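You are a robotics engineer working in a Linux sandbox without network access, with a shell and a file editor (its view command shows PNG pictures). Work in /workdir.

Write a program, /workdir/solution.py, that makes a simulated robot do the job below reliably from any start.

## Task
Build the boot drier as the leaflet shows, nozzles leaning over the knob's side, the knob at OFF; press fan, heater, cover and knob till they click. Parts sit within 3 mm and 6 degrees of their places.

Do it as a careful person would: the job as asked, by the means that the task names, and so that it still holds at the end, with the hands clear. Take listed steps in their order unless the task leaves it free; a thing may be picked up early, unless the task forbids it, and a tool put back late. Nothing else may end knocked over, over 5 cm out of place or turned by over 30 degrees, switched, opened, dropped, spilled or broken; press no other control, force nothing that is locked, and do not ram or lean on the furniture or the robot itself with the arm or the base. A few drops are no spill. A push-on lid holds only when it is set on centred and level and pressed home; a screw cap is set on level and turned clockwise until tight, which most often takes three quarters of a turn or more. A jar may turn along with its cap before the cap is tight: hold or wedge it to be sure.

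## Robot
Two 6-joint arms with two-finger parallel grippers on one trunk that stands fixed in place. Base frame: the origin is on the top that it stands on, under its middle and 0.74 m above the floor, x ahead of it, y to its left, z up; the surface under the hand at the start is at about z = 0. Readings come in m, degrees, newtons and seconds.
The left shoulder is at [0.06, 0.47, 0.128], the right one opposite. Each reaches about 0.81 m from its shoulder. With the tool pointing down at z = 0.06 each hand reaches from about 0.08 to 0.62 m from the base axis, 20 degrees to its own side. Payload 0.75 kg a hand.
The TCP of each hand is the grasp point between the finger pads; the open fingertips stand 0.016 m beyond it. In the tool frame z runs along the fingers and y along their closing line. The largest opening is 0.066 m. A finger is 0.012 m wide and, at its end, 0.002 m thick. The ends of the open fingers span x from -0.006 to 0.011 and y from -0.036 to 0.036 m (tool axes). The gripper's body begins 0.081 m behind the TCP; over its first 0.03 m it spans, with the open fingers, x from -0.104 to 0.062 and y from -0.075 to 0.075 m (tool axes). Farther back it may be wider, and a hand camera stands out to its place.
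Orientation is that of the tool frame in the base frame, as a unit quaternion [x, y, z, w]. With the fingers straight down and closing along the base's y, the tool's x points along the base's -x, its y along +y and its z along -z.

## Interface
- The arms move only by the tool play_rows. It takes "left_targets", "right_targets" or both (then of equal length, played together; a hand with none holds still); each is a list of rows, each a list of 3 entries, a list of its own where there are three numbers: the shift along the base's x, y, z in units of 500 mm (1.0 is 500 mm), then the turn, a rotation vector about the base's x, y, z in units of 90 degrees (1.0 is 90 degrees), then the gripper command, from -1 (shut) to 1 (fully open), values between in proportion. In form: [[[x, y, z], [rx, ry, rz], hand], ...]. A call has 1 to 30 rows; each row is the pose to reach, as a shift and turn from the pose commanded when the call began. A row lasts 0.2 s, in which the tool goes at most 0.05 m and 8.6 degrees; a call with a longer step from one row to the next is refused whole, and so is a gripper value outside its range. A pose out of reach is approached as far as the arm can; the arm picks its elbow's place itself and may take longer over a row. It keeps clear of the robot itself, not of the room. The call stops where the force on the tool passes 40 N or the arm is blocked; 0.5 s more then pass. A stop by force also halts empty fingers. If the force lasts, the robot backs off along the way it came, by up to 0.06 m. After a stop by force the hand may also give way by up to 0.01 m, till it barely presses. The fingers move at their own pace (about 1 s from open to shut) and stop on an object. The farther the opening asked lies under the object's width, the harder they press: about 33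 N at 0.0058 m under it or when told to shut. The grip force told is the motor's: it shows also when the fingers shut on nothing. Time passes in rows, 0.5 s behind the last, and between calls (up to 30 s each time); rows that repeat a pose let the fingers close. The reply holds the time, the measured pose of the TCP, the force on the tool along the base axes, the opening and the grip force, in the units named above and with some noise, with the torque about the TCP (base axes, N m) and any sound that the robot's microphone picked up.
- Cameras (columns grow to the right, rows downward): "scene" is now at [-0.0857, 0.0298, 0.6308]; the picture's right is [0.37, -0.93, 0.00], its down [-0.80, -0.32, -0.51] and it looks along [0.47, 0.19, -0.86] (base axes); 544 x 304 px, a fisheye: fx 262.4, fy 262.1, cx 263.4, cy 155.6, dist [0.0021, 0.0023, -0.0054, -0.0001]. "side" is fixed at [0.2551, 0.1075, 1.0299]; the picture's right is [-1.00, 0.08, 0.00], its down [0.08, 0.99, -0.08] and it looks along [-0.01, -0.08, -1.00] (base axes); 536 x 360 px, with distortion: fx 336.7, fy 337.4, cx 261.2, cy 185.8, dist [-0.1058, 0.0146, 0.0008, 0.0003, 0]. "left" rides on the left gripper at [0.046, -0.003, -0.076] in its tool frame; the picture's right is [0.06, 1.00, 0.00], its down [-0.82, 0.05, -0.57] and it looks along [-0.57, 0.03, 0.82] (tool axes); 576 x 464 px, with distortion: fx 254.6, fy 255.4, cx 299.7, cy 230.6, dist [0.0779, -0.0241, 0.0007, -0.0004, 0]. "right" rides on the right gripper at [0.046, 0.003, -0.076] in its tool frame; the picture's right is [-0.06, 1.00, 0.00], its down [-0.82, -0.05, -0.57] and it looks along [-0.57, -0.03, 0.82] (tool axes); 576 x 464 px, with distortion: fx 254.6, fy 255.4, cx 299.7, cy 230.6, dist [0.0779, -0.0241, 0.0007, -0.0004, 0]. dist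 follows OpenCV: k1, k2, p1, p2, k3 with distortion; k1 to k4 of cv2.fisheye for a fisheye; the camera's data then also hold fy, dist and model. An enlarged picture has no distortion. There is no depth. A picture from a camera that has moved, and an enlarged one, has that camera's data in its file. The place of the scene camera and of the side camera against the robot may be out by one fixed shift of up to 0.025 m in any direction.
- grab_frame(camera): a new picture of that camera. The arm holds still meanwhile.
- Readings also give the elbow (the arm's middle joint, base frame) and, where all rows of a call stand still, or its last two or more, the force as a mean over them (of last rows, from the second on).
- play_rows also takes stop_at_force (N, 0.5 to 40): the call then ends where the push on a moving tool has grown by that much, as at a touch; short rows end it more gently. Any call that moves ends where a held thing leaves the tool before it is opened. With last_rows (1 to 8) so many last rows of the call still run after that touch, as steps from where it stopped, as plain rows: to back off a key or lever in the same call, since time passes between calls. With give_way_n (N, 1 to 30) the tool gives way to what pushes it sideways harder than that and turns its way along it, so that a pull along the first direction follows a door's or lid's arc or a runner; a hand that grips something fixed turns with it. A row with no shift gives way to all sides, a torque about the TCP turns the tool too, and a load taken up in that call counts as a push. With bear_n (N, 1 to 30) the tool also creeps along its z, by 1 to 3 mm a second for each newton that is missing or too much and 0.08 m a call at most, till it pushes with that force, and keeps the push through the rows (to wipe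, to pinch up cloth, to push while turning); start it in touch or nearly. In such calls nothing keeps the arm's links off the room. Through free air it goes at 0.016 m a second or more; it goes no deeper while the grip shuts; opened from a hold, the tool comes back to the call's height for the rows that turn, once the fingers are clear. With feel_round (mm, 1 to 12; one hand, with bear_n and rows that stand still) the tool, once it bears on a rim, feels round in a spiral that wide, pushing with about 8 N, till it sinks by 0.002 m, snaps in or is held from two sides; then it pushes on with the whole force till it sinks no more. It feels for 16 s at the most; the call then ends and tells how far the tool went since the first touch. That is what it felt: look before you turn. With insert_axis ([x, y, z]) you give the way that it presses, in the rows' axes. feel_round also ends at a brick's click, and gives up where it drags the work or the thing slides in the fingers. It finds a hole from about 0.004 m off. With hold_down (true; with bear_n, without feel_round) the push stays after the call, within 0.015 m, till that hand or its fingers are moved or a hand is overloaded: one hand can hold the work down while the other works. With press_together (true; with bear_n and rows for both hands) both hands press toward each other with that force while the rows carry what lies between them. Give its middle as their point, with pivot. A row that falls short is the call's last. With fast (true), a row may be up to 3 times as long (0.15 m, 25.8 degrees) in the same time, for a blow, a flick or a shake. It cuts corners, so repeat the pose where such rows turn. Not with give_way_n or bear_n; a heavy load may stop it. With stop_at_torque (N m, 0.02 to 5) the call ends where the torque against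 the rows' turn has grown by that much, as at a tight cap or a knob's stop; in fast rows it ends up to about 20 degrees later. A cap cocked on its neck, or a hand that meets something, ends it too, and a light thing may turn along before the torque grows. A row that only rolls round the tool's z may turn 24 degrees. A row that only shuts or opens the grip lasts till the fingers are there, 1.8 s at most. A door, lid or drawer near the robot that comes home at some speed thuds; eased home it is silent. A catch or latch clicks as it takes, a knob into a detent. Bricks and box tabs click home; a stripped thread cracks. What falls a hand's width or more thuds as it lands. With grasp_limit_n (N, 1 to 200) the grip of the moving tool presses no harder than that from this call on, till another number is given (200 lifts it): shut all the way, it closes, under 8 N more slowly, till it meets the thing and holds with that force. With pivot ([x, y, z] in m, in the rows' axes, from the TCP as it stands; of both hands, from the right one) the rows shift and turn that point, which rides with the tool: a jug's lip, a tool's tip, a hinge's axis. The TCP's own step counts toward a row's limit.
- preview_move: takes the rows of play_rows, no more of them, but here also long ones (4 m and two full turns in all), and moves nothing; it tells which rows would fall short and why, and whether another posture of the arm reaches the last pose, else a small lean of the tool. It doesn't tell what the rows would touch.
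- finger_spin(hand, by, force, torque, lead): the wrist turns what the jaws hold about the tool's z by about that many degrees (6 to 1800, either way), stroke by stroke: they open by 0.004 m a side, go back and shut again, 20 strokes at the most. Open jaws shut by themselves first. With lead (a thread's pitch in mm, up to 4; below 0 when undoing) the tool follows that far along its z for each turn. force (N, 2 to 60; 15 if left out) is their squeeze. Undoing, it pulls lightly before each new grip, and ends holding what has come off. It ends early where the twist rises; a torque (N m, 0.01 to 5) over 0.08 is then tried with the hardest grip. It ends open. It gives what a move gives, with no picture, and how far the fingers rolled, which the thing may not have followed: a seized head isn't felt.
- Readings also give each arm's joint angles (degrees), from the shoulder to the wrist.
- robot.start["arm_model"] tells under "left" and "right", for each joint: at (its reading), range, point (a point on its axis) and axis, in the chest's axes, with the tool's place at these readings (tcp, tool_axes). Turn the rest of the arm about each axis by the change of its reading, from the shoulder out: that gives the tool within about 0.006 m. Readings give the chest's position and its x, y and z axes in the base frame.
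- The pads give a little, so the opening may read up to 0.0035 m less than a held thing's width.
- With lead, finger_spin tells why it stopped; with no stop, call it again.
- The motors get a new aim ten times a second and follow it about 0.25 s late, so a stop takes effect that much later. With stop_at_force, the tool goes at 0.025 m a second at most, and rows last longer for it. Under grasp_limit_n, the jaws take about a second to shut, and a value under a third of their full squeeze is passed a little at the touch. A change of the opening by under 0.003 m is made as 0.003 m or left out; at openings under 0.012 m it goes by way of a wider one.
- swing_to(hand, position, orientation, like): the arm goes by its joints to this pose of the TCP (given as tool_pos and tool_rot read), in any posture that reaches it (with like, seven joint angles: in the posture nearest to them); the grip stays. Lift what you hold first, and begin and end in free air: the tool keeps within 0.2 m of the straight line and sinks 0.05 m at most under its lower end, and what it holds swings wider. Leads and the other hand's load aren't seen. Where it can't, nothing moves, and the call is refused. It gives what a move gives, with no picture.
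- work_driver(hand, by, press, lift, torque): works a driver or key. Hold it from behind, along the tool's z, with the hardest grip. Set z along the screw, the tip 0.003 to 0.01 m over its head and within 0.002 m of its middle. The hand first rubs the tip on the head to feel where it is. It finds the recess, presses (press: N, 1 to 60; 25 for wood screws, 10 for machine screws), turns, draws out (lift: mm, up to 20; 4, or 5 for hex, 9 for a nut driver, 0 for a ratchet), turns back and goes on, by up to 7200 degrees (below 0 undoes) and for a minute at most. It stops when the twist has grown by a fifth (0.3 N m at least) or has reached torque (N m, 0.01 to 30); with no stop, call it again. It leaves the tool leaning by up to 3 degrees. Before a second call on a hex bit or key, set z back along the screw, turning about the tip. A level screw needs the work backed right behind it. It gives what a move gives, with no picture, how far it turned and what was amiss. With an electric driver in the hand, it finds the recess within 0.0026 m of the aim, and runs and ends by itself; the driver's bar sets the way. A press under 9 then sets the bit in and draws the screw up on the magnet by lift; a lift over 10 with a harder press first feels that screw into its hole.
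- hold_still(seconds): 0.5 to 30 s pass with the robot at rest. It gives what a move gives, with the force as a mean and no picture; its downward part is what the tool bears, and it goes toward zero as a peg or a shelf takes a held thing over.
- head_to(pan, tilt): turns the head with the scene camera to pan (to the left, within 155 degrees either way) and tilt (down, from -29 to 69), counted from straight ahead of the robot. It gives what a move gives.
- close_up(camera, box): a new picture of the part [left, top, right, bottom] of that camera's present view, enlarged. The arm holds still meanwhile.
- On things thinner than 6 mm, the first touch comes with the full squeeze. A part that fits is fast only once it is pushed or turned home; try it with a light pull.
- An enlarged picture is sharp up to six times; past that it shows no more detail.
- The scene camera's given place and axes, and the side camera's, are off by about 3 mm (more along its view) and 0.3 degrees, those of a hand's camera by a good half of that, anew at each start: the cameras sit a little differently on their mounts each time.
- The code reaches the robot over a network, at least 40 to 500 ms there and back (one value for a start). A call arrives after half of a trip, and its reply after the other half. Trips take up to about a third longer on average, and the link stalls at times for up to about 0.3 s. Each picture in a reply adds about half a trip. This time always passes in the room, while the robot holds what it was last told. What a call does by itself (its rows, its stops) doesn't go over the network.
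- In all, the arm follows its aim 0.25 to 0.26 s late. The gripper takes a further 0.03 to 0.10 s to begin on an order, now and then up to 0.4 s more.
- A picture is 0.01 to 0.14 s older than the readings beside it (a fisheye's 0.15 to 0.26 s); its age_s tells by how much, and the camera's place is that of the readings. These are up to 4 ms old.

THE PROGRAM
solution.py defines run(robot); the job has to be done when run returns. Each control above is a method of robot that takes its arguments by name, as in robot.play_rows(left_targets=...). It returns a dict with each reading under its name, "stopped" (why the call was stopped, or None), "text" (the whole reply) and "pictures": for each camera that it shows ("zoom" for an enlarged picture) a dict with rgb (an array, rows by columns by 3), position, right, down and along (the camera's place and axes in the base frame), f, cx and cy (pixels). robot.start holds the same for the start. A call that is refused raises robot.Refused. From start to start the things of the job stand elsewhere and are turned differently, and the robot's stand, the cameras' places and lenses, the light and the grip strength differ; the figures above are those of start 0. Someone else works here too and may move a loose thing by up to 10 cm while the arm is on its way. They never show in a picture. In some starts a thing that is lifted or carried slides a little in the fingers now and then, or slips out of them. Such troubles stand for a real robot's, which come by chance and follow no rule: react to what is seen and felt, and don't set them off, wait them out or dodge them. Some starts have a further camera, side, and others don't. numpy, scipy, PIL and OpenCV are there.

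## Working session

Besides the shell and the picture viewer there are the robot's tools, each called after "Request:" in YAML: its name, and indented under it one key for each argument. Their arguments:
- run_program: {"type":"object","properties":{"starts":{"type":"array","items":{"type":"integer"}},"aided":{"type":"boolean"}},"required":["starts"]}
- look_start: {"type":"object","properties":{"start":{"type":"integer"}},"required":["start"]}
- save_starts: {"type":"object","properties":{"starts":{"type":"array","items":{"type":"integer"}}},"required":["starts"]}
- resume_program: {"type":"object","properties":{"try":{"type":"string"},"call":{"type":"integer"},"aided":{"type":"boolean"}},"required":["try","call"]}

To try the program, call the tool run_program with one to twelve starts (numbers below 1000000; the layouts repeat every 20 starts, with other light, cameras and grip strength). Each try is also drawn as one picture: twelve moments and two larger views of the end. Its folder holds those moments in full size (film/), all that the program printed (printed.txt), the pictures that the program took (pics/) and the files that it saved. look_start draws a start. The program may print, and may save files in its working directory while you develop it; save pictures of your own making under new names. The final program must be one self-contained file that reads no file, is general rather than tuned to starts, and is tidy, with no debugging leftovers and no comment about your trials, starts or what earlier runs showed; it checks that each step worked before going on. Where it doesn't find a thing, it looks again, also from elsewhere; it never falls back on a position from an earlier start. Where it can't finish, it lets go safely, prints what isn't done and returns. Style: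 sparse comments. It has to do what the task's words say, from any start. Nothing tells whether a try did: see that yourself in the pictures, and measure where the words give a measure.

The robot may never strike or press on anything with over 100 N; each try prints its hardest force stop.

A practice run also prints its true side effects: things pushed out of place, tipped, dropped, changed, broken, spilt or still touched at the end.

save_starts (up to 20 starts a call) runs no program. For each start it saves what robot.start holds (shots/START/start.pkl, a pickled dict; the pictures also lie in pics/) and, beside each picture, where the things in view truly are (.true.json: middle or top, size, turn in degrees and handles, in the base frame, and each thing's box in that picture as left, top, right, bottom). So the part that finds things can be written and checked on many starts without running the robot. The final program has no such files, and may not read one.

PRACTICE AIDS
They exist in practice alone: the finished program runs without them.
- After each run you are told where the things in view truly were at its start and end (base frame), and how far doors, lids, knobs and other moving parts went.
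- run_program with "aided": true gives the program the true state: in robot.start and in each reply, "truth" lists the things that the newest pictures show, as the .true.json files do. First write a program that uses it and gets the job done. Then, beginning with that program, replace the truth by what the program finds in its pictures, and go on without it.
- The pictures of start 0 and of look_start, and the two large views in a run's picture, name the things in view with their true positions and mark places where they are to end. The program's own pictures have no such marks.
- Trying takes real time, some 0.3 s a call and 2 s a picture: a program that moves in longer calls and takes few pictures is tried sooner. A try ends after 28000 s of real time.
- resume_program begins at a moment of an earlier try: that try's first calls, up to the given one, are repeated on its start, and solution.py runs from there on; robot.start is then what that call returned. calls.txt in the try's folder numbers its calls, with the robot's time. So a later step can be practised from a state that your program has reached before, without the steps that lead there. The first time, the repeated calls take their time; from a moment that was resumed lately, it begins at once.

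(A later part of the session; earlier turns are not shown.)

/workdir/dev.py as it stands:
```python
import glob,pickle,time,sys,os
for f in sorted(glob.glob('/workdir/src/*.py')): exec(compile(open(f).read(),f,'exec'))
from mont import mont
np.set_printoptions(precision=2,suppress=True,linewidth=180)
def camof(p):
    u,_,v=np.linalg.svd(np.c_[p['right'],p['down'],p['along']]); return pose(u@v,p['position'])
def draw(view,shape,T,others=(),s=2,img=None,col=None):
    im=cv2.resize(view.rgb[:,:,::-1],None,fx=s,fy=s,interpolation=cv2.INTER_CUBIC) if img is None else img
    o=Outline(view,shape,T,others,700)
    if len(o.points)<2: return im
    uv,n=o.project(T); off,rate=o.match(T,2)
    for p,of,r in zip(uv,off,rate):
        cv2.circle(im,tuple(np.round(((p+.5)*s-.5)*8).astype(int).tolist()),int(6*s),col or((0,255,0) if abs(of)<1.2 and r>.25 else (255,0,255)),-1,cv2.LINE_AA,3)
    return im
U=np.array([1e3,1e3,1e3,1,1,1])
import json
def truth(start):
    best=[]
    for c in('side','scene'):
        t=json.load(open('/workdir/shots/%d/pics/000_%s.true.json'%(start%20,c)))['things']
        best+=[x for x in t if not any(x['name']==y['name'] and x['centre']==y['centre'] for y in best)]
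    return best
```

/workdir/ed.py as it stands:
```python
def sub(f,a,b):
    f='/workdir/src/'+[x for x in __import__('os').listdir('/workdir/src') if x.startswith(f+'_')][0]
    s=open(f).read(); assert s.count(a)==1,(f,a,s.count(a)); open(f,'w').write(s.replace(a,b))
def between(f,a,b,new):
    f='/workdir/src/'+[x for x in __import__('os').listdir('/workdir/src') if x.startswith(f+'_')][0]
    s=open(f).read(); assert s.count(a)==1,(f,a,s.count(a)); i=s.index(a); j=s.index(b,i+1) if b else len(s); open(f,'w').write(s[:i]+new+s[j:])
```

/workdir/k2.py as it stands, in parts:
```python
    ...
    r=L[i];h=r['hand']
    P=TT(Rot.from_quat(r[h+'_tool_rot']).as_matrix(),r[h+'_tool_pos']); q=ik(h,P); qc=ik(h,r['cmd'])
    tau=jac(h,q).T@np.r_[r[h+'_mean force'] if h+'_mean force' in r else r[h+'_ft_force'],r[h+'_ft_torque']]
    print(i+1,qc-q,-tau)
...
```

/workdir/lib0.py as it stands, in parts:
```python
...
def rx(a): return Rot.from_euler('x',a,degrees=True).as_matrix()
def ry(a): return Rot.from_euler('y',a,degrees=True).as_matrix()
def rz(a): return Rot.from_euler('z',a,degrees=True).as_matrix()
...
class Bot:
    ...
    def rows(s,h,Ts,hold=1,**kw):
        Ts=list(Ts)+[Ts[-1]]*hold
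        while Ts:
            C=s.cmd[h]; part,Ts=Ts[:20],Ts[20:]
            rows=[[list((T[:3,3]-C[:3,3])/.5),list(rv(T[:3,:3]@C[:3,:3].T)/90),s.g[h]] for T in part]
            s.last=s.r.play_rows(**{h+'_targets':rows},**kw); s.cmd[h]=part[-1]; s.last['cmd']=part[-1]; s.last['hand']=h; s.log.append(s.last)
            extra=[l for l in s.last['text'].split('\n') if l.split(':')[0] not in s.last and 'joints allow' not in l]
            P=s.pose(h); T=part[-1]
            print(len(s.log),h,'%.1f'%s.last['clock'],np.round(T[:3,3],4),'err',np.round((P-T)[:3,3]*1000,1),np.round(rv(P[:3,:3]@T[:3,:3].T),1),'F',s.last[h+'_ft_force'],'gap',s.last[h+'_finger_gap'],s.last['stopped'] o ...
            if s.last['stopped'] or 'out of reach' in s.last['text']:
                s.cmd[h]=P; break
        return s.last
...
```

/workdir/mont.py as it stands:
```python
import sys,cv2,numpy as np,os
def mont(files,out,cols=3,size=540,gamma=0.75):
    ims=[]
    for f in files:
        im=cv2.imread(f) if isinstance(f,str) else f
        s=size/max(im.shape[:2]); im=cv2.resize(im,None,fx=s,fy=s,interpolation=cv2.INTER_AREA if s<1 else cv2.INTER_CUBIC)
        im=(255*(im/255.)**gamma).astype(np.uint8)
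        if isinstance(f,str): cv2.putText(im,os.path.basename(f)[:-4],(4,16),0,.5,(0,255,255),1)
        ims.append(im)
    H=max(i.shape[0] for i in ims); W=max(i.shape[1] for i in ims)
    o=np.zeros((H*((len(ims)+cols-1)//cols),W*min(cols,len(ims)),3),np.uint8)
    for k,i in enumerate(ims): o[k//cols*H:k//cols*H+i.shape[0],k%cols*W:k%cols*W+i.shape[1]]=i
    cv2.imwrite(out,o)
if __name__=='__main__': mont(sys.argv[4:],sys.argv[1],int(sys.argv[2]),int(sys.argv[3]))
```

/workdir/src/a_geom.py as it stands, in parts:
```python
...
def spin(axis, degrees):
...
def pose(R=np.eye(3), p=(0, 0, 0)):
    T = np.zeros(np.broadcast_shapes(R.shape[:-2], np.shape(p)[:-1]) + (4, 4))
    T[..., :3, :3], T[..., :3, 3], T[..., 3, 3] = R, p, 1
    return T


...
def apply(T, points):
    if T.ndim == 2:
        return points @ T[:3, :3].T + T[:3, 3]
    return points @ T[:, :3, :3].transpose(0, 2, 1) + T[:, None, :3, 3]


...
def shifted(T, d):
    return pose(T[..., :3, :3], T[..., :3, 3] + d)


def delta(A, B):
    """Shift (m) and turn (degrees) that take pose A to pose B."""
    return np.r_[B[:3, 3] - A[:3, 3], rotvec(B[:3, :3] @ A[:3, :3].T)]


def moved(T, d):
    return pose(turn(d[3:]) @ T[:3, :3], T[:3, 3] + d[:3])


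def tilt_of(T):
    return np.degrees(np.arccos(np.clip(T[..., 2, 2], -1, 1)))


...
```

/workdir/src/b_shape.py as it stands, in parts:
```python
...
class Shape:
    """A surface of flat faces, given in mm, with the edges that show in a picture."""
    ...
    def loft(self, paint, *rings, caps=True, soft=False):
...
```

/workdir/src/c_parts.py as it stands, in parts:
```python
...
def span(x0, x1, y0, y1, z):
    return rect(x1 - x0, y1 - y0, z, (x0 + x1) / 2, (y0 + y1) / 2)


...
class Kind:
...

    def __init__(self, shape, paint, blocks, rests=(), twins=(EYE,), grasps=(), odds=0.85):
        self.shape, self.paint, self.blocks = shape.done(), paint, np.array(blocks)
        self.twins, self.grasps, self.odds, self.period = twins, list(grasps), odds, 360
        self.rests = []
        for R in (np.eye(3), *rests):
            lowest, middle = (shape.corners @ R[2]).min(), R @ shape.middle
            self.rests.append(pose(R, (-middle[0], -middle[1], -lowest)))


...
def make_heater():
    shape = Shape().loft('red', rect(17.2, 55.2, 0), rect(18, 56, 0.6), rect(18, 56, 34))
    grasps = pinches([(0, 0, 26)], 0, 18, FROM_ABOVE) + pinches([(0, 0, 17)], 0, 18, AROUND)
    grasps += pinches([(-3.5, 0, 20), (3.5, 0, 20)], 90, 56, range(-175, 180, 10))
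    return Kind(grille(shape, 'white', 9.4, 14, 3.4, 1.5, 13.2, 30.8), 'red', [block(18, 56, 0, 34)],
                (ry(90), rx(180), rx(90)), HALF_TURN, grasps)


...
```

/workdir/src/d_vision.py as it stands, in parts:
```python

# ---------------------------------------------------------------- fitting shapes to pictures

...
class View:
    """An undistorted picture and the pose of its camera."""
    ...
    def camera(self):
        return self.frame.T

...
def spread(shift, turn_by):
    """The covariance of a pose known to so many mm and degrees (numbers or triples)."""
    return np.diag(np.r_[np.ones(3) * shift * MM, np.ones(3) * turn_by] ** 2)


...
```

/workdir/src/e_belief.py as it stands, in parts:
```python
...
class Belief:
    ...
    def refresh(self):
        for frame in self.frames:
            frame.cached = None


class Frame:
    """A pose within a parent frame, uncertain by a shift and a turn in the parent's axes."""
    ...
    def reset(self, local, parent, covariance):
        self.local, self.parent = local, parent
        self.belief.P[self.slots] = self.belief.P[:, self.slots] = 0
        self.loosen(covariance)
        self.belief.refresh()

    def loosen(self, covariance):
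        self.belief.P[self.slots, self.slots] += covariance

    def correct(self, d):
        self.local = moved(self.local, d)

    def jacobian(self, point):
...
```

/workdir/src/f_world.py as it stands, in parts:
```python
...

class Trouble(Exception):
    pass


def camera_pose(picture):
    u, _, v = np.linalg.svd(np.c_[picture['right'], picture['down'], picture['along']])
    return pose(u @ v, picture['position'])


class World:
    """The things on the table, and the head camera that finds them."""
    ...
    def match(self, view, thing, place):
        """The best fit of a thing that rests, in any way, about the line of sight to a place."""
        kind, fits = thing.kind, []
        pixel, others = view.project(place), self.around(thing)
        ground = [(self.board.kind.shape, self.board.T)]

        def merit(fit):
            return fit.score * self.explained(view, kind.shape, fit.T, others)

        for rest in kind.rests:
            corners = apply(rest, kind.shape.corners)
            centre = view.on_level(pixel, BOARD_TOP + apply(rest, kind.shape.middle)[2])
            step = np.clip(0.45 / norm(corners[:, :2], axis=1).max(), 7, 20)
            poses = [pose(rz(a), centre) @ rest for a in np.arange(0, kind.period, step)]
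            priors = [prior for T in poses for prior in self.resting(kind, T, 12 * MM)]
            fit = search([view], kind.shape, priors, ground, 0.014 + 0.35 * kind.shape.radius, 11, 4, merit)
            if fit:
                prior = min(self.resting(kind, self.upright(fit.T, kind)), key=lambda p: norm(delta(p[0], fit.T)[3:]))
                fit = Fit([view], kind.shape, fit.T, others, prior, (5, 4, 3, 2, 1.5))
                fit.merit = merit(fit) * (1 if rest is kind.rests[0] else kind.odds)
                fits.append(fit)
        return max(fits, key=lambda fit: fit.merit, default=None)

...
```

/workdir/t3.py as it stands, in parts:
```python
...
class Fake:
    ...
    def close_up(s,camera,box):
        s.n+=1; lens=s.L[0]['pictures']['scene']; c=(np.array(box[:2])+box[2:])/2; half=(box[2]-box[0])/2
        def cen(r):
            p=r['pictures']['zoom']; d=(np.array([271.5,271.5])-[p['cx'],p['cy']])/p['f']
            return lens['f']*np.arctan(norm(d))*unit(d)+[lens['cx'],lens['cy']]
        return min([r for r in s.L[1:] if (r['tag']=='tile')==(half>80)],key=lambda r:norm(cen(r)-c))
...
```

```bash
cd /workdir && cat > src/g_arm.py <<'E'


# ---------------------------------------------------------------- the arms

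LINKS = ((2, (0, 0, 0)), (1, (59.5, 0, 300)), (1, (0, 0, 300)), (2, (0, 0, 0)), (1, (0, 0, 0)), (2, (0, 0, 199.7)))
LOWEST, HIGHEST = np.array([[-170, -100, 20, -172, 10, -172], [170, 67.5, 172, 172, 124, 172]])
STIFFNESS = np.array([1.0, 6.5, 4.5, 0.65, 2.0, 0.5])  # N m per degree
STILL = np.array([0.025, 0.025, 0.03, 0.07, 0.07, 0.15])
WIDEST = 66 * MM
FINGER = np.array([[-75, -20, 20, 7, 28], [-58, -22, 26, 7, 28], [-47, -29, 29, 6.5, 28],
                   [-36, -24, 21, 5.3, 26], [16, -4, 8, 0, 2]])  # z, x range, y range from the tip's inner face
FINGER_SHAPE = Shape().loft('dark', *[span(a - 1, b + 1, c - 0.5, d + 1, z + 0.5) for z, a, b, c, d in FINGER]).done()
FINGER_POINTS = np.array([(x, y, z) for z in range(16, -72, -6)
                          for a, b, c, d in [[np.interp(z, FINGER[:, 0], column) for column in FINGER.T[1:]]]
                          for x in (a, (a + b) / 2, b) for y in (c, d)]) * MM
HAND = np.array([(x, y, -84, 19) for x in (-7, 7) for y in range(-63, 64, 18)]
                + [(0, 0, z, 35) for z in range(-110, -201, -30)]
                + [(50, 0, -86, 18), (-45, 0, -132, 22), (-75, 0, -122, 31), (-98, 0, -116, 29)]) * MM


class Joints(Frame):
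    """The end of an arm whose joint readings are each off by an unknown angle."""

    def __init__(self, belief, shoulder):
        self.shoulder, self.q, self.offsets = np.array(shoulder), np.zeros(6), np.zeros(6)
        super().__init__(belief, covariance=np.eye(6) * 2.0 ** 2)

    def chain(self, q):
        T, frames = pose(p=self.shoulder), []
        for k, (axis, link) in enumerate(LINKS):
            frames.append(T @ pose(spin(axis, q[..., k])))
            T = frames[-1] @ at(*link)
        return frames + [T]

    def forward(self, q):
        return self.chain(q)[-1]

    def inverse(self, T):
        w = T[..., :3, 3] - 0.1997 * T[..., :3, 2] - self.shoulder
        upper, crank = np.hypot(0.0595, 0.3), np.arctan2(0.0595, 0.3)
        bend = np.arccos(np.clip(((w * w).sum(-1) - upper ** 2 - 0.09) / (0.6 * upper), -1, 1))
        rise = np.arctan2(norm(w[..., :2], axis=-1), w[..., 2])
        rise -= np.arctan2(0.3 * np.sin(bend), upper + 0.3 * np.cos(bend))
        swing = np.arctan2(w[..., 1], w[..., 0])
        M = (rz(np.degrees(swing)) @ ry(np.degrees(rise + bend))).swapaxes(-1, -2) @ T[..., :3, :3]
        return np.degrees(np.stack([swing, rise - crank, bend + crank, np.arctan2(M[..., 1, 2], M[..., 0, 2]),
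                                    np.arccos(np.clip(M[..., 2, 2], -1, 1)),
                                    np.arctan2(M[..., 2, 1], -M[..., 2, 0])], -1))

    def set(self, q):
        self.q, self.local = q, self.forward(q + self.offsets)
        self.belief.refresh()

    def correct(self, d):
        self.offsets = self.offsets + d
        self.set(self.q)

    def jacobian(self, point):
        J = np.zeros((6, len(self.belief.P)))
        for k, T in enumerate(self.chain(self.q + self.offsets)[:6]):
            axis = T[:3, LINKS[k][0]]
            J[:, self.slots.start + k] = np.r_[np.radians(np.cross(axis, point - T[:3, 3])), axis]
        return J


class Slack:
    """How far each joint rests from its command: a bias, and a lag in the direction it last moved."""

    def __init__(self):
        self.mean = np.c_[np.zeros(6), [0.2, 0.95, 0.33, 0.18, 0.18, 0.18]]
        self.P = np.array([np.diag([0.5, 0.3 * lag]) ** 2 for lag in self.mean[:, 1]])

    def lead(self, way):
        return self.mean[:, 0] + self.mean[:, 1] * way

    def learn(self, way, error, travel):
        self.P[:, 0, 0] += 0.03 ** 2 + min(0.008 * travel, 0.5) ** 2
        self.P[:, 1, 1] += min(0.001 * travel, 0.05) ** 2
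        noise = 0.05 if travel < 25 else 0.1 + 0.4 * self.mean[:, 1]
        H = np.c_[np.ones(6), way]
        PH = np.einsum('jab,jb->ja', self.P, H)
        gain = PH / ((H * PH).sum(1) + noise ** 2)[:, None] * (way != 0)[:, None]
        self.mean += gain * (error - self.lead(way))[:, None]
        self.mean[:, 1] = np.clip(self.mean[:, 1], 0.03, 2)
        self.P -= gain[:, :, None] * PH[:, None]


class Arm:
    def __init__(self, world, name, side):
        self.robot, self.name, self.side = world.robot, name, side
        self.joints, self.slack = Joints(world.belief, (0.06, 0.47 * side, 0.128)), Slack()
        self.tool = Frame(world.belief, EYE, self.joints, spread(2, 0.6))
        self.held, self.width, self.opening, self.calibrated = None, 0, WIDEST, False
        self.home = self.joints.inverse(at(220, 470 * side, 280, ry(180)))
        self.read(self.robot.start)
        self.sent, self.lens = self.q, self.robot.start['pictures'][name]
        mount = inv(self.joints.T) @ camera_pose(self.lens)
        self.camera = Frame(world.belief, mount, self.tool, spread(1.2, 0.3))

    @property
    def q(self):
        return self.joints.q

    def read(self, reply):
        value = lambda key: reply[f'{self.name}_{key}']
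        q = self.joints.inverse(pose(Rotation.from_quat(value('tool_rot')).as_matrix(), value('tool_pos')))
        self.tool.fade(np.exp(-(norm(q - self.q) + 0.3) / 60), spread(2, 0.6))
        self.joints.set(q)
        self.gap, self.clicked = value('finger_gap'), 'click' in reply['text'].lower()
        self.force = np.array(reply.get(f'{self.name}_mean force', value('ft_force')))

    def solve(self, T):
        """The joint readings that put the tool at these true poses."""
        return self.joints.inverse(T @ inv(self.tool.local)) - self.joints.offsets

    def strain(self, q):
        """A cost that grows near the joints' limits and is infinite beyond them."""
        room = np.minimum(q - LOWEST, HIGHEST - q)
        cost = np.exp(-np.maximum(room, 0) / [5, 4, 14, 6, 12, 6]) @ [3, 2, 4, 4, 4, 4]
        return np.where(room.min(-1) > 0, cost, np.inf)

    def body(self, q, opening):
        """Centres and radii of spheres that cover the arm."""
        frames = self.joints.chain(q + self.joints.offsets)
        finger = FINGER_POINTS + [0, opening / 2, 0]
        hand = np.r_[finger, finger * [1, -1, 1], HAND[:, :3]]
        shoulder, elbow, wrist = (frames[k][:3, 3] for k in (1, 2, 3))
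        limbs = np.r_[np.linspace(shoulder, elbow, 6)[4:], np.linspace(elbow, wrist, 8)]
        radii = np.r_[np.zeros(2 * len(finger)), HAND[:, 3], np.full(len(limbs), 48 * MM)]
        return np.r_[apply(frames[-1] @ self.tool.local, hand), limbs], radii

    def pieces(self):
        half = max(self.gap, self.width if self.held else 0) / 2
        return [(FINGER_SHAPE, self.tool.T @ T @ pose(p=(0, half, 0))) for T in (EYE, pose(rz(180)))]

    def play(self, commands, hold=2):
        """Sends joint commands as rows of tool poses, with more rows where a step would be too long."""
        poses = [self.joints.forward(self.sent)]
        for a, b in zip([self.sent, *commands], commands):
            d = delta(poses[-1], self.joints.forward(b))
            count = int(max(norm(d[:3]) / 0.04, norm(d[3:]) / 7.5)) + 1
            poses += list(self.joints.forward(np.linspace(a, b, count + 1)[1:]))
        poses += poses[-1:] * hold
        grip = float(2 * self.opening / WIDEST - 1)
        for first in range(0, len(poses) - 1, 30):
            steps = [delta(poses[first], T) for T in poses[first + 1:first + 31]]
            rows = [[(d[:3] / 0.5).tolist(), (d[3:] / 90).tolist(), grip] for d in steps]
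            reply = self.robot.play_rows(**{self.name + '_targets': rows})
            self.read(reply)
            if reply['stopped']:
                self.sent = self.q
                raise Stopped(reply['stopped'])
        self.sent = commands[-1]

    def follow(self, path, push=0, learn=True):
        """Moves through joint readings, leading each joint by its slack; push is a downward force in N."""
        path, start = np.array([self.q, *path]), self.q
        moving, offset = np.ptp(path, axis=0) > STILL, self.sent - self.q
        extra = -push * np.degrees(self.joints.jacobian(self.tool.T[:3, 3])[2, self.joints.slots]) / STIFFNESS
        ways = np.sign(np.diff(path, axis=0)) * moving
        if learn:
            leads = [np.where(moving, self.slack.lead(way), offset) for way in ways]
        else:
            leads = [self.slack.lead(way) + extra for way in ways]
        self.play([start + leads[0], *(path[1:] + leads)])
        if learn:
            self.slack.learn(ways[-1], self.sent - self.q, norm(self.q - start))

    def glide(self, goal, pace=8 * MM, **how):
        """A straight move to a true tool pose."""
        start, d = self.tool.T, delta(self.tool.T, goal)
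        count = int(max(norm(d[:3]) / pace, norm(d[3:]) / 2.5) * 1.4) + 1
        shares = np.sin(np.linspace(0, np.pi / 2, count + 1)[1:])
        path = self.solve(np.array([moved(start, d * share) for share in shares]))
        if (path < LOWEST - 2).any() or (path > HIGHEST + 2).any() or np.abs(np.diff([self.q, *path], axis=0)).max() > 25:
            raise Trouble('out of reach')
        self.follow(path, **how)

    def settle(self, goal, point, within, tries=5):
        """Corrects until a point that rides with the tool is that near to where the goal puts it."""
        for _ in range(tries):
            error = (apply(goal @ inv(self.tool.T), point(self)) - point(self)) * [1, 1, 0.4]
            if norm(error) < within and norm(delta(self.tool.T, goal)[3:]) < 0.7:
                return
            self.glide(goal)

    def swing(self, corners):
        """A free move through joint readings that slows down at its end."""
        path = []
        for a, b in zip([self.q, *corners], corners):
            count = int(np.abs((b - a) / [3, 3, 3.5, 6, 6, 7]).max()) + 1
            shares = np.linspace(0, 1, count + 1)[1:]
            if b is corners[-1]:
                shares = np.r_[shares[:-1], 1 - np.array([0.5, 0.2, 0.07, 0]) / count]
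            path += [a + (b - a) * share for share in shares]
        self.follow(path)

    def relax(self):
        self.play([self.q + self.slack.lead(0)])

    def grip(self, opening):
        self.opening = min(opening, WIDEST)
        self.play([self.sent], hold=4)

    def look(self, point=None, radius=0):
        """A hand-camera picture: all that it sees, or enlarged round a point."""
        size = np.array(self.lens['rgb'].shape[1::-1])
        centre = half = size / 2
        if point is not None:
            p = apply(inv(self.camera.T), point)
            half = np.clip(self.lens['f'] * radius / p[2], 60, size[1] / 2)
            centre = np.clip(self.lens['f'] * p[:2] / p[2] + [self.lens['cx'], self.lens['cy']], half, size - half)
        box = np.r_[centre - half, centre + half].astype(int).tolist()
        return View(self.robot.close_up(camera=self.name, box=box)['pictures']['zoom'], self.camera)
E
cat > src/h_plan.py <<'E'


# ---------------------------------------------------------------- planning

MARGIN = 28 * MM


def approach_opening(width):
    return min(width + 16 * MM, WIDEST)


def release_opening(width):
    return min(width + 9 * MM, WIDEST)


class Room:
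    """Boxes round things, for the arms to keep clear of."""

    def __init__(self, placed):
        self.into = np.array([inv(T @ pose(p=centre)) for kind, T in placed for centre, _ in kind.blocks])
        self.half = np.concatenate([kind.blocks[:, 1] for kind, _ in placed])

    def distances(self, points, boxes=slice(None)):
        d = np.abs(apply(self.into[boxes], points)) - self.half[boxes, None]
        return norm(np.maximum(d, 0), axis=2) + np.minimum(d.max(2), 0)

    def clearance(self, points, radii):
        floor, sparse = (points[:, 2] - radii).min(), slice(None, None, -7)
        near = np.flatnonzero(self.distances(points[sparse]).min(1) < 0.15)
        return min(floor, (self.distances(points, near) - radii).min(initial=1))


def route(arm, room, goal):
    """Joint-space corners from here to the goal that keep the arm and its load clear."""
    load = np.zeros((0, 3)) if arm.held is None else apply(arm.held.local, arm.held.kind.hull)

    def state(q):
        points, radii = arm.body(q, max(arm.gap, arm.opening))
        T = arm.joints.forward(q + arm.joints.offsets) @ arm.tool.local
        points, radii = np.r_[apply(T, load), points], np.r_[np.zeros(len(load)), radii]
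        return room.clearance(points, radii), points

    ends = [state(arm.q), state(goal)]

    def free(a, b):
        count = int(np.abs((b - a) / [1.5, 1.5, 2, 4, 4, 6]).max()) + 2
        for q in np.linspace(a, b, count)[np.argsort(np.arange(count) % 4, kind='stable')]:
            clearance, points = state(q)
            away = [c - 2 * MM + 0.2 * norm(points - p, axis=1).min() for c, p in ends]
            if clearance < min(MARGIN, *away):
                return False
        return True

    if free(arm.q, goal):
        return [goal]
    random, best = np.random.default_rng(0), None
    for attempt in range(400):
        size = 1 + 0.1 * attempt
        lifts = np.abs(random.normal(size=(2, 1))) * [0, -7, 2, 0, 4, 0] + random.normal(size=(2, 6)) * [1, 0, 2, 1, 2, 1]
        path = [arm.q, *np.clip([arm.q, goal] + size * lifts, LOWEST + 2, HIGHEST - 2), goal]
        if all(free(path[k], path[k + 1]) for k in (0, 2, 1)):
            return path[1:]
    raise Trouble('no clear way')


class Planner:
    """Chooses arm and grasp for a part, and where to set it down on the way if one grasp won't do."""

    def __init__(self, world, part, seat):
        self.world, self.part, self.seat, self.kind = world, part, seat, part.kind
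        self.others = [(t.kind, t.T) for t in world.things if t.known and t is not part]
        self.grasps = np.array([grasp for grasp, _ in self.kind.grasps])
        self.choices = [(arm, *grasp) for arm in world.arms for grasp in self.kind.grasps]

    def reach(self, poses, rise, lean):
        """The cost of each choice of arm and grasp at each pose of the part, obstacles aside."""
        tools = poses[:, None] @ self.grasps
        slant = 180 - tilt_of(tools)
        usable = (slant < 100) & ((tools[..., 2, None, :] @ HAND_LOW).min((-1, -2)) > 0)
        costs = []
        for arm in self.world.arms:
            low, high = arm.solve(tools[usable]), arm.solve(shifted(tools[usable], UP * rise))
            cost = np.full(usable.shape, np.inf)
            cost[usable] = np.where(np.abs(high - low).max(-1) < 40, arm.strain(low) + arm.strain(high), np.inf) / 2
            costs.append(cost + (slant / lean) ** 2)
        return np.concatenate(costs, 1)

    def crowding(self, T, choice, opening, rise):
        """A cost for how near the arm comes to anything as it rises from the part."""
        arm, grasp, width = choice
        around, itself, least = Room(self.others), Room([(self.kind, T)]), 1
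        for height in (0, rise, *np.arange(10 * MM, rise, 14 * MM)):
            body = arm.body(arm.solve(shifted(T @ grasp, UP * height)), opening(width))
            least = min(least, around.clearance(*body))
            if least < 1 * MM or itself.distances(body[0]).__sub__(body[1]).min() < 0.5 * MM:
                return np.inf
        return 5 * np.exp(-least / (5 * MM))

    def spots(self, rests):
        """Free, flat places to set the part down, in several headings."""
        board, radius = self.world.board, norm(self.kind.shape.corners[:, :2], axis=1).max()
        grid = np.stack(np.meshgrid(np.arange(0.12, 0.47, 0.02), np.arange(-0.42, 0.43, 0.02), 0.03), -1).reshape(-1, 3)
        inset = (np.array([0.135, 0.35]) - np.abs(apply(inv(board.T), grid)[:, :2])).min(1)
        space = Room([p for p in self.others if p[0] is not board.kind]).distances(grid).min(0) - radius
        worth = np.where((np.abs(inset) > radius + 8 * MM) & (space > 12 * MM), np.minimum(space, 0.09), 0)
        poses, costs = [], []
        while worth.max() > 0 and len(poses) < 26 * 18 * len(rests):
            k = worth.argmax()
            worth[norm(grid - grid[k], axis=1) < 0.065] = 0
            place = np.r_[grid[k, :2], BOARD_TOP * (inset[k] > 0)]
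            poses += [pose(rz(a), place) @ rest for rest in rests for a in range(0, 360, 20)]
            costs += [4 + 3 * norm(place - self.part.middle) + 2 * np.exp(-space[k] / 0.02)] * 18 * len(rests)
        return np.array(poses).reshape(-1, 4, 4), np.array(costs)

    def search(self, rests, shunned):
        seats = np.array([self.seat.T @ twin for twin in self.kind.twins])
        spots, fees = self.spots(rests) if rests else (np.zeros((0, 4, 4)), [])
        poses, first_seat = np.concatenate([[self.part.T], spots, seats]), 1 + len(spots)
        cost = np.r_[self.reach(poses[:first_seat], LIFT, 40), self.reach(seats, self.seat.rise, 22)]
        cost[0] += self.kind.preference * 2 + [3 * shunned.count(k) for k in range(len(self.choices))]
        cost[first_seat:] += self.kind.preference * 2
        fees, checked = np.r_[np.inf, fees, np.zeros(len(seats))], set()
        for _ in range(6000):
            value, stages = np.where(np.arange(len(poses)) < first_seat, np.inf, 0), []
            for _ in range(4 if rests else 1):
                onward = cost + (value + fees)[:, None]
                target = onward.argmin(0)
                total = cost + onward[target, np.arange(len(target))]
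                stages.insert(0, (total.argmin(1), target))
                value[:first_seat] = total[:first_seat].min(1)
            if value[0] == np.inf:
                return np.inf, None
            here, legs = 0, []
            for choice, target in stages:
                if here < first_seat:
                    legs += [(here, choice[here]), (target[choice[here]], choice[here])]
                    here = legs[-1][0]
            if checked.issuperset(legs):
                place, k = legs[1]
                return value[0], (k, poses[place], place >= first_seat)
            for place, k in set(legs) - checked:
                opening, rise = (release_opening, self.seat.rise) if place >= first_seat else (approach_opening, LIFT)
                cost[place, k] += self.crowding(poses[place], self.choices[k], opening, rise)
                checked.add((place, k))
        return np.inf, None

    def plan(self, shunned=()):
        """The first leg: the index of a choice, the pose to bring the part to, and whether that is its seat."""
        cost, leg = self.search([], list(shunned))
        if cost > 7:
            cost, leg = self.search(self.kind.rests[:1], list(shunned))
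        if leg is None:
            cost, leg = self.search(self.kind.rests, list(shunned))
        if leg is None:
            raise Trouble('no way to hold the ' + self.part.name)
        return leg
E
python3 - <<'E'
from ed import *
sub('h',"MARGIN = 28 * MM\n","MARGIN, LIFT = 28 * MM, 45 * MM\n")
sub('h',"""        usable = (slant < 100) & ((tools[..., 2, None, :] @ HAND_LOW).min((-1, -2)) > 0)
""","""        usable = (slant < 100) & ((tools[..., 2, :3] @ HAND[:, :3].T - HAND[:, 3]).min(-1) + tools[..., 2, 3] > 0)
""")
sub('h',"itself.distances(body[0]).__sub__(body[1]).min()","(itself.distances(body[0]) - body[1]).min()")
sub('h',"""        cost[0] += self.kind.preference * 2 + [3 * shunned.count(k) for k in range(len(self.choices))]
        cost[first_seat:] += self.kind.preference * 2
""","""        cost[0] += [3 * shunned.count(k) for k in range(len(self.choices))]
""")
sub('h',"random, best = np.random.default_rng(0), None","random = np.random.default_rng(0)")
sub('h',"around, itself, least = Room(self.others), Room([(self.kind, T)]), 1","itself, least = Room([(self.kind, T)]), 1")
sub('h',"least = min(least, around.clearance(*body))","least = min(least, self.room.clearance(*body))")
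sub('h',"        self.grasps = np.array(","        self.room = Room(self.others)\n        self.grasps = np.array(")
sub('e',"""    def correct(self, d):
        self.local = moved(self.local, d)
""","""    def fade(self, share, covariance):
        \"\"\"Keeps a share of the error that was learnt; the rest is drawn anew from the covariance.\"\"\"
        self.local = moved(EYE, share * delta(EYE, self.local))
        self.belief.P[self.slots] *= share
        self.belief.P[:, self.slots] *= share
        self.loosen((1 - share ** 2) * covariance)

    def correct(self, d):
        self.local = moved(self.local, d)
""")
sub('f',"""class Trouble(Exception):
    pass
""","""class Trouble(Exception):
    pass


class Stopped(Trouble):
    pass
""")
sub('c',"""        self.rests = []
""","""        faces = np.stack(np.meshgrid(*[np.linspace(-1, 1, 5)] * 3), -1).reshape(-1, 3)
        faces = faces[(np.abs(faces) == 1).sum(1) > 1]
        self.hull = np.concatenate([centre + faces * half for centre, half in self.blocks])
        self.rests = []
""")
sub('c',"self.twins, self.grasps, self.odds, self.period = twins, list(grasps), odds, 360","self.twins, self.grasps = twins, list(grasps)")
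sub('c',", grasps=(), odds=0.85):",", grasps=()):")
sub('f',"np.arange(0, kind.period, step)","np.arange(0, 360, step)")
sub('f',"else kind.odds)","else 0.85)")
sub('c',"90, 56, range(-175, 180, 10))","90, 56, range(-180, 180, 5))")
sub('g',"""        return [(FINGER_SHAPE, self.tool.T @ T @ pose(p=(0, half, 0))) for T in (EYE, pose(rz(180)))]""",
"""        return [(FINGER_SHAPE, self.tool.T @ T @ pose(p=(0, half, 0))) for T in (EYE, at(4, 0, 0, rz(180)))]""")
E
cat > t5.py <<'E'
exec(open('dev.py').read())
import pickle
class R0:
    def __init__(s,n): s.start=pickle.load(open('shots/%d/start.pkl'%(n%20),'rb'))
class Seat:
    def __init__(s,host,local,rise): s.host,s.local,s.rise=host,local,rise*MM
    @property
    def T(s): return s.host.T@s.local
def tpose(kind,x):
    R=rz(x['yaw'])
    if x['tilt']>45:
        R=R@dict(tube=ry(90),heater=ry(90),nozzle=rx(71))[[k for k in('tube','heater','nozzle') if k in x['name']][0]]
    c=np.array(x['centre']); T=pose(R,c-R@kind.shape.middle); z=apply(T,kind.shape.corners)[:,2].min()
    return shifted(T,UP*(max(z,0)-z))
def world(n):
    w=World(R0(n)); w.arms=[Arm(w,'left',1),Arm(w,'right',-1)]; tr=truth(n)
    for t in [w.case]+w.parts:
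        x=[x for x in tr if t.name in x['name']][0]; tr.remove(x); t.reset(tpose(t.kind,x),None,0); t.known=True
    b=[x for x in tr if 'board' in x['name']][0]; w.board.reset(pose(p=b['centre'][:2]+[.006]),None,0); w.board.known=True
    b=[x for x in tr if 'leaf' in x['name']][0]; w.leaflet.reset(pose(rz(b['yaw']+90),[b['centre'][0]-.088,b['centre'][1],0]),None,0); w.leaflet.known=True
    return w
S0=Planner.search; lc=[0]
def S1(s,*a): r=S0(s,*a); lc[0]=r[0]; return r
Planner.search=S1
if __name__=='__main__':
  for n in map(int,sys.argv[1:]):
    w=world(n); c=w.case; out=[]; t0=time.time()
    for a in w.arms: a.joints.set(a.home)
    jobs=[([w.filter],Seat(c,at(-72,0,10),60)),([w.heater],Seat(c,at(62,0,10),60)),([w.fan],Seat(c,at(-8,0,19),52)),([w.cover],Seat(c,at(0,0,47.8),35))]
    xs=sorted((-60,60),key=lambda x:-(c.T@at(x,0,0))[1,3])
    jobs+=[(w.tubes,Seat(c,at(x,0,58),40)) for x in xs]+[(w.nozzles,Seat(c,at(x,0,148),45)) for x in xs]+[([w.knob],Seat(c,at(60,-70,35),30))]
    done=[]
    for ps,seat in jobs:
        p=min([p for p in ps if p not in done],key=lambda p:norm(p.middle-seat.T[:3,3])); s=p.name[:4]
        for leg in range(4):
            P=Planner(w,p,seat)
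            try: k,T,fin=P.plan()
            except Trouble as e: s+=' FAIL'; break
            arm,g,wd=P.choices[k]; s+=' %s%d:%d>%d'%(arm.name[0],wd*1000+.5,180-tilt_of(p.T@g)+.5,180-tilt_of(T@g)+.5)+('(%.0f)'%lc[0] if leg==0 else '')
            try:
                arm.opening=arm.gap=approach_opening(wd); q=arm.solve(shifted(p.T@g,UP*LIFT)); route(arm,Room(P.others+[(p.kind,p.T)]),q); arm.joints.set(q)
                p.reset(inv(g),arm.tool,0); arm.held=p; arm.opening=0; arm.gap=wd; q=arm.solve(shifted(T@g,UP*(seat.rise if fin else LIFT))); route(arm,P.room,q); arm.joints.set(q)
            except Trouble: s+=' NOROUTE'
            arm.held=None; p.reset(T,None,0)
            if fin: break
        p.reset(seat.T,None,0); done.append(p); out.append(s)
    print(n,'|'.join(out),'%.0fs'%(time.time()-t0),flush=True)
E
export OMP_NUM_THREADS=1 OPENBLAS_NUM_THREADS=1; (timeout 500 python3 t5.py 0 1 2 3 4 5 6 7 8 9 & timeout 500 python3 t5.py 10 11 12 13 14 15 16 17 18 19; wait)
```

```text
10 filt l8:0>0(3)|heat l18:10>10(4)|fan FAIL|cove r12:10>10(2)|tube r28:30>60(11)|tube r28:15>15(1)|nozz r43:11>60(9) l43:0>0|nozz l43:45>45(7)|knob l30:20>20(8) 7s
11 filt l8:0>0(3)|heat FAIL|fan FAIL|cove r36:10>10(1)|tube r36:30>30(3)|tube r36:15>15(1)|nozz l43:0>0(1)|nozz r43:15>15(2)|knob l30:20>20(8) NOROUTE 14s
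12 filt l8:0>0(5)|heat l56:40>50(14) l18:0>0|fan FAIL|cove r36:10>10(1)|tube r36:15>15(3)|tube r36:15>15(1)|nozz l43:0>0(1)|nozz r43:15>15(2)|knob l30:20>20(8) 10s
0 filt l8:0>0(3)|heat l56:55>35(14) l18:0>0|fan FAIL|cove r36:10>10(2)|tube r28:30>30(5)|tube r36:15>15(1)|nozz l43:0>0(1)|nozz r43:15>15(2)|knob l30:0>0(21) r30:20>20 NOROUTE 36s
13 filt l8:0>0(3)|heat FAIL|fan FAIL|cove r36:10>10(1)|tube r28:15>15(1)|tube r36:0>0(0)|nozz l43:15>15(2)|nozz r43:0>0(1)|knob l30:20>20(8) 7s
1 filt l8:0>0(3)|heat l56:45>45(16) r18:0>0|fan FAIL|cove r12:10>10(2)|tube l28:15>15(1)|tube r28:15>15(1)|nozz l43:0>0(1)|nozz r43:15>15(2)|knob l30:20>20(10) 9s
2 filt l8:0>0(3)|heat l56:55>35(14) l18:0>0|fan FAIL|cove r36:10>10(1)|tube r36:15>15(1)|tube r36:15>15(2)|nozz r43:15>15(3)|nozz l43:15>15(2)|knob l30:20>20(8) 9s
3 filt l8:0>0(3)|heat l18:0>0(3)|fan FAIL|cove r36:10>10(2)|tube r36:30>30(4)|tube r36:15>15(1)|nozz l43:15>15(2)|nozz r43:15>15(3)|knob l30:20>20(8) 6s
14 filt l8:0>0(3)|heat l56:5>5(25) r56:50>40 r18:0>0|fan FAIL|cove r36:0>0(1)|tube r28:30>60(12)|tube r36:0>0(0)|nozz l43:15>15(2)|nozz r43:0>0(1)|knob l30:20>20(8) NOROUTE 37s
4 filt l8:0>0(3)|heat l18:0>0(3)|fan FAIL|cove r36:10>10(2)|tube r36:15>15(1)|tube r36:30>30(3)|nozz r43:15>15(2)|nozz l43:15>15(1)|knob l30:10>10(20) r30:20>20 23s
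5 filt l8:0>0(4)|heat l56:30>60(15) l18:10>10|fan FAIL|cove r36:0>0(1)|tube r36:15>15(1)|tube r36:15>15(1)|nozz l43:15>15(1)|nozz r43:15>15(2)|knob l30:0>0(18) r30:20>20 NOROUTE 28s
15 filt l8:0>0(3)|heat l56:45>45(14) l18:0>0|fan FAIL|cove r36:0>0(1)|tube r36:15>15(1)|tube r36:15>15(1)|nozz r43:15>15(4)|nozz l43:15>15(2)|knob l30:0>0(17) l30:20>20 41s
6 filt l8:0>0(3)|heat l56:35>55(15) r18:0>0|fan FAIL|cove r12:10>10(2)|tube r28:30>30(4)|tube r28:15>15(1)|nozz l43:0>0(2)|nozz r43:15>15(2)|knob l30:20>20(8) 9s
16 filt l8:0>0(3)|heat l56:45>45(14) l18:0>0|fan FAIL|cove r36:0>0(1)|tube r28:15>15(1)|tube r28:0>0(0)|nozz r43:15>15(3)|nozz l43:15>15(1)|knob l30:20>20(8) 9s
7 filt l8:0>0(3)|heat l18:0>0(4)|fan FAIL|cove r36:10>10(2)|tube r28:45>45(7)|tube r36:15>15(1)|nozz l43:15>15(1)|nozz r43:15>15(2)|knob l30:20>20(8) 7s
8 filt l8:0>0(3)|heat l56:45>45(14) l18:0>0|fan FAIL|cove r36:10>10(1)|tube r36:30>30(4)|tube r36:15>15(1)|nozz l43:15>15(1)|nozz r43:15>15(2)|knob l30:20>20(21) r30:20>20 24s
9 filt l8:0>0(3)|heat l56:50>40(12) r18:0>0|fan FAIL|cove r12:10>10(2)|tube r28:30>30(4)|tube r28:15>15(1)|nozz l43:0>0(1)|nozz r43:15>15(2)|knob l30:20>20(8) 9s
17 filt l8:0>0(3)|heat l56:5>5(23) l56:50>40 l18:0>0|fan FAIL|cove l36:20>20(3)|tube r28:45>45(7)|tube r36:15>15(2)|nozz l43:15>15(1)|nozz r43:30>30(3)|knob l30:20>20(8) 70s
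18 filt l8:0>0(3)|heat l56:45>45(14) l18:0>0|fan FAIL|cove r12:20>20(3)|tube l28:0>0(1)|tube r28:15>15(2)|nozz l43:0>0(1)|nozz r43:30>30(4)|knob l30:20>20(8) 9s
19 filt l8:0>0(3)|heat l56:45>45(15) l18:0>0|fan FAIL|cove r36:10>10(1)|tube r28:45>45(10)|tube r36:15>15(1)|nozz l43:0>0(1)|nozz r43:15>15(3)|knob l30:20>20(21) r30:20>20 24s
```

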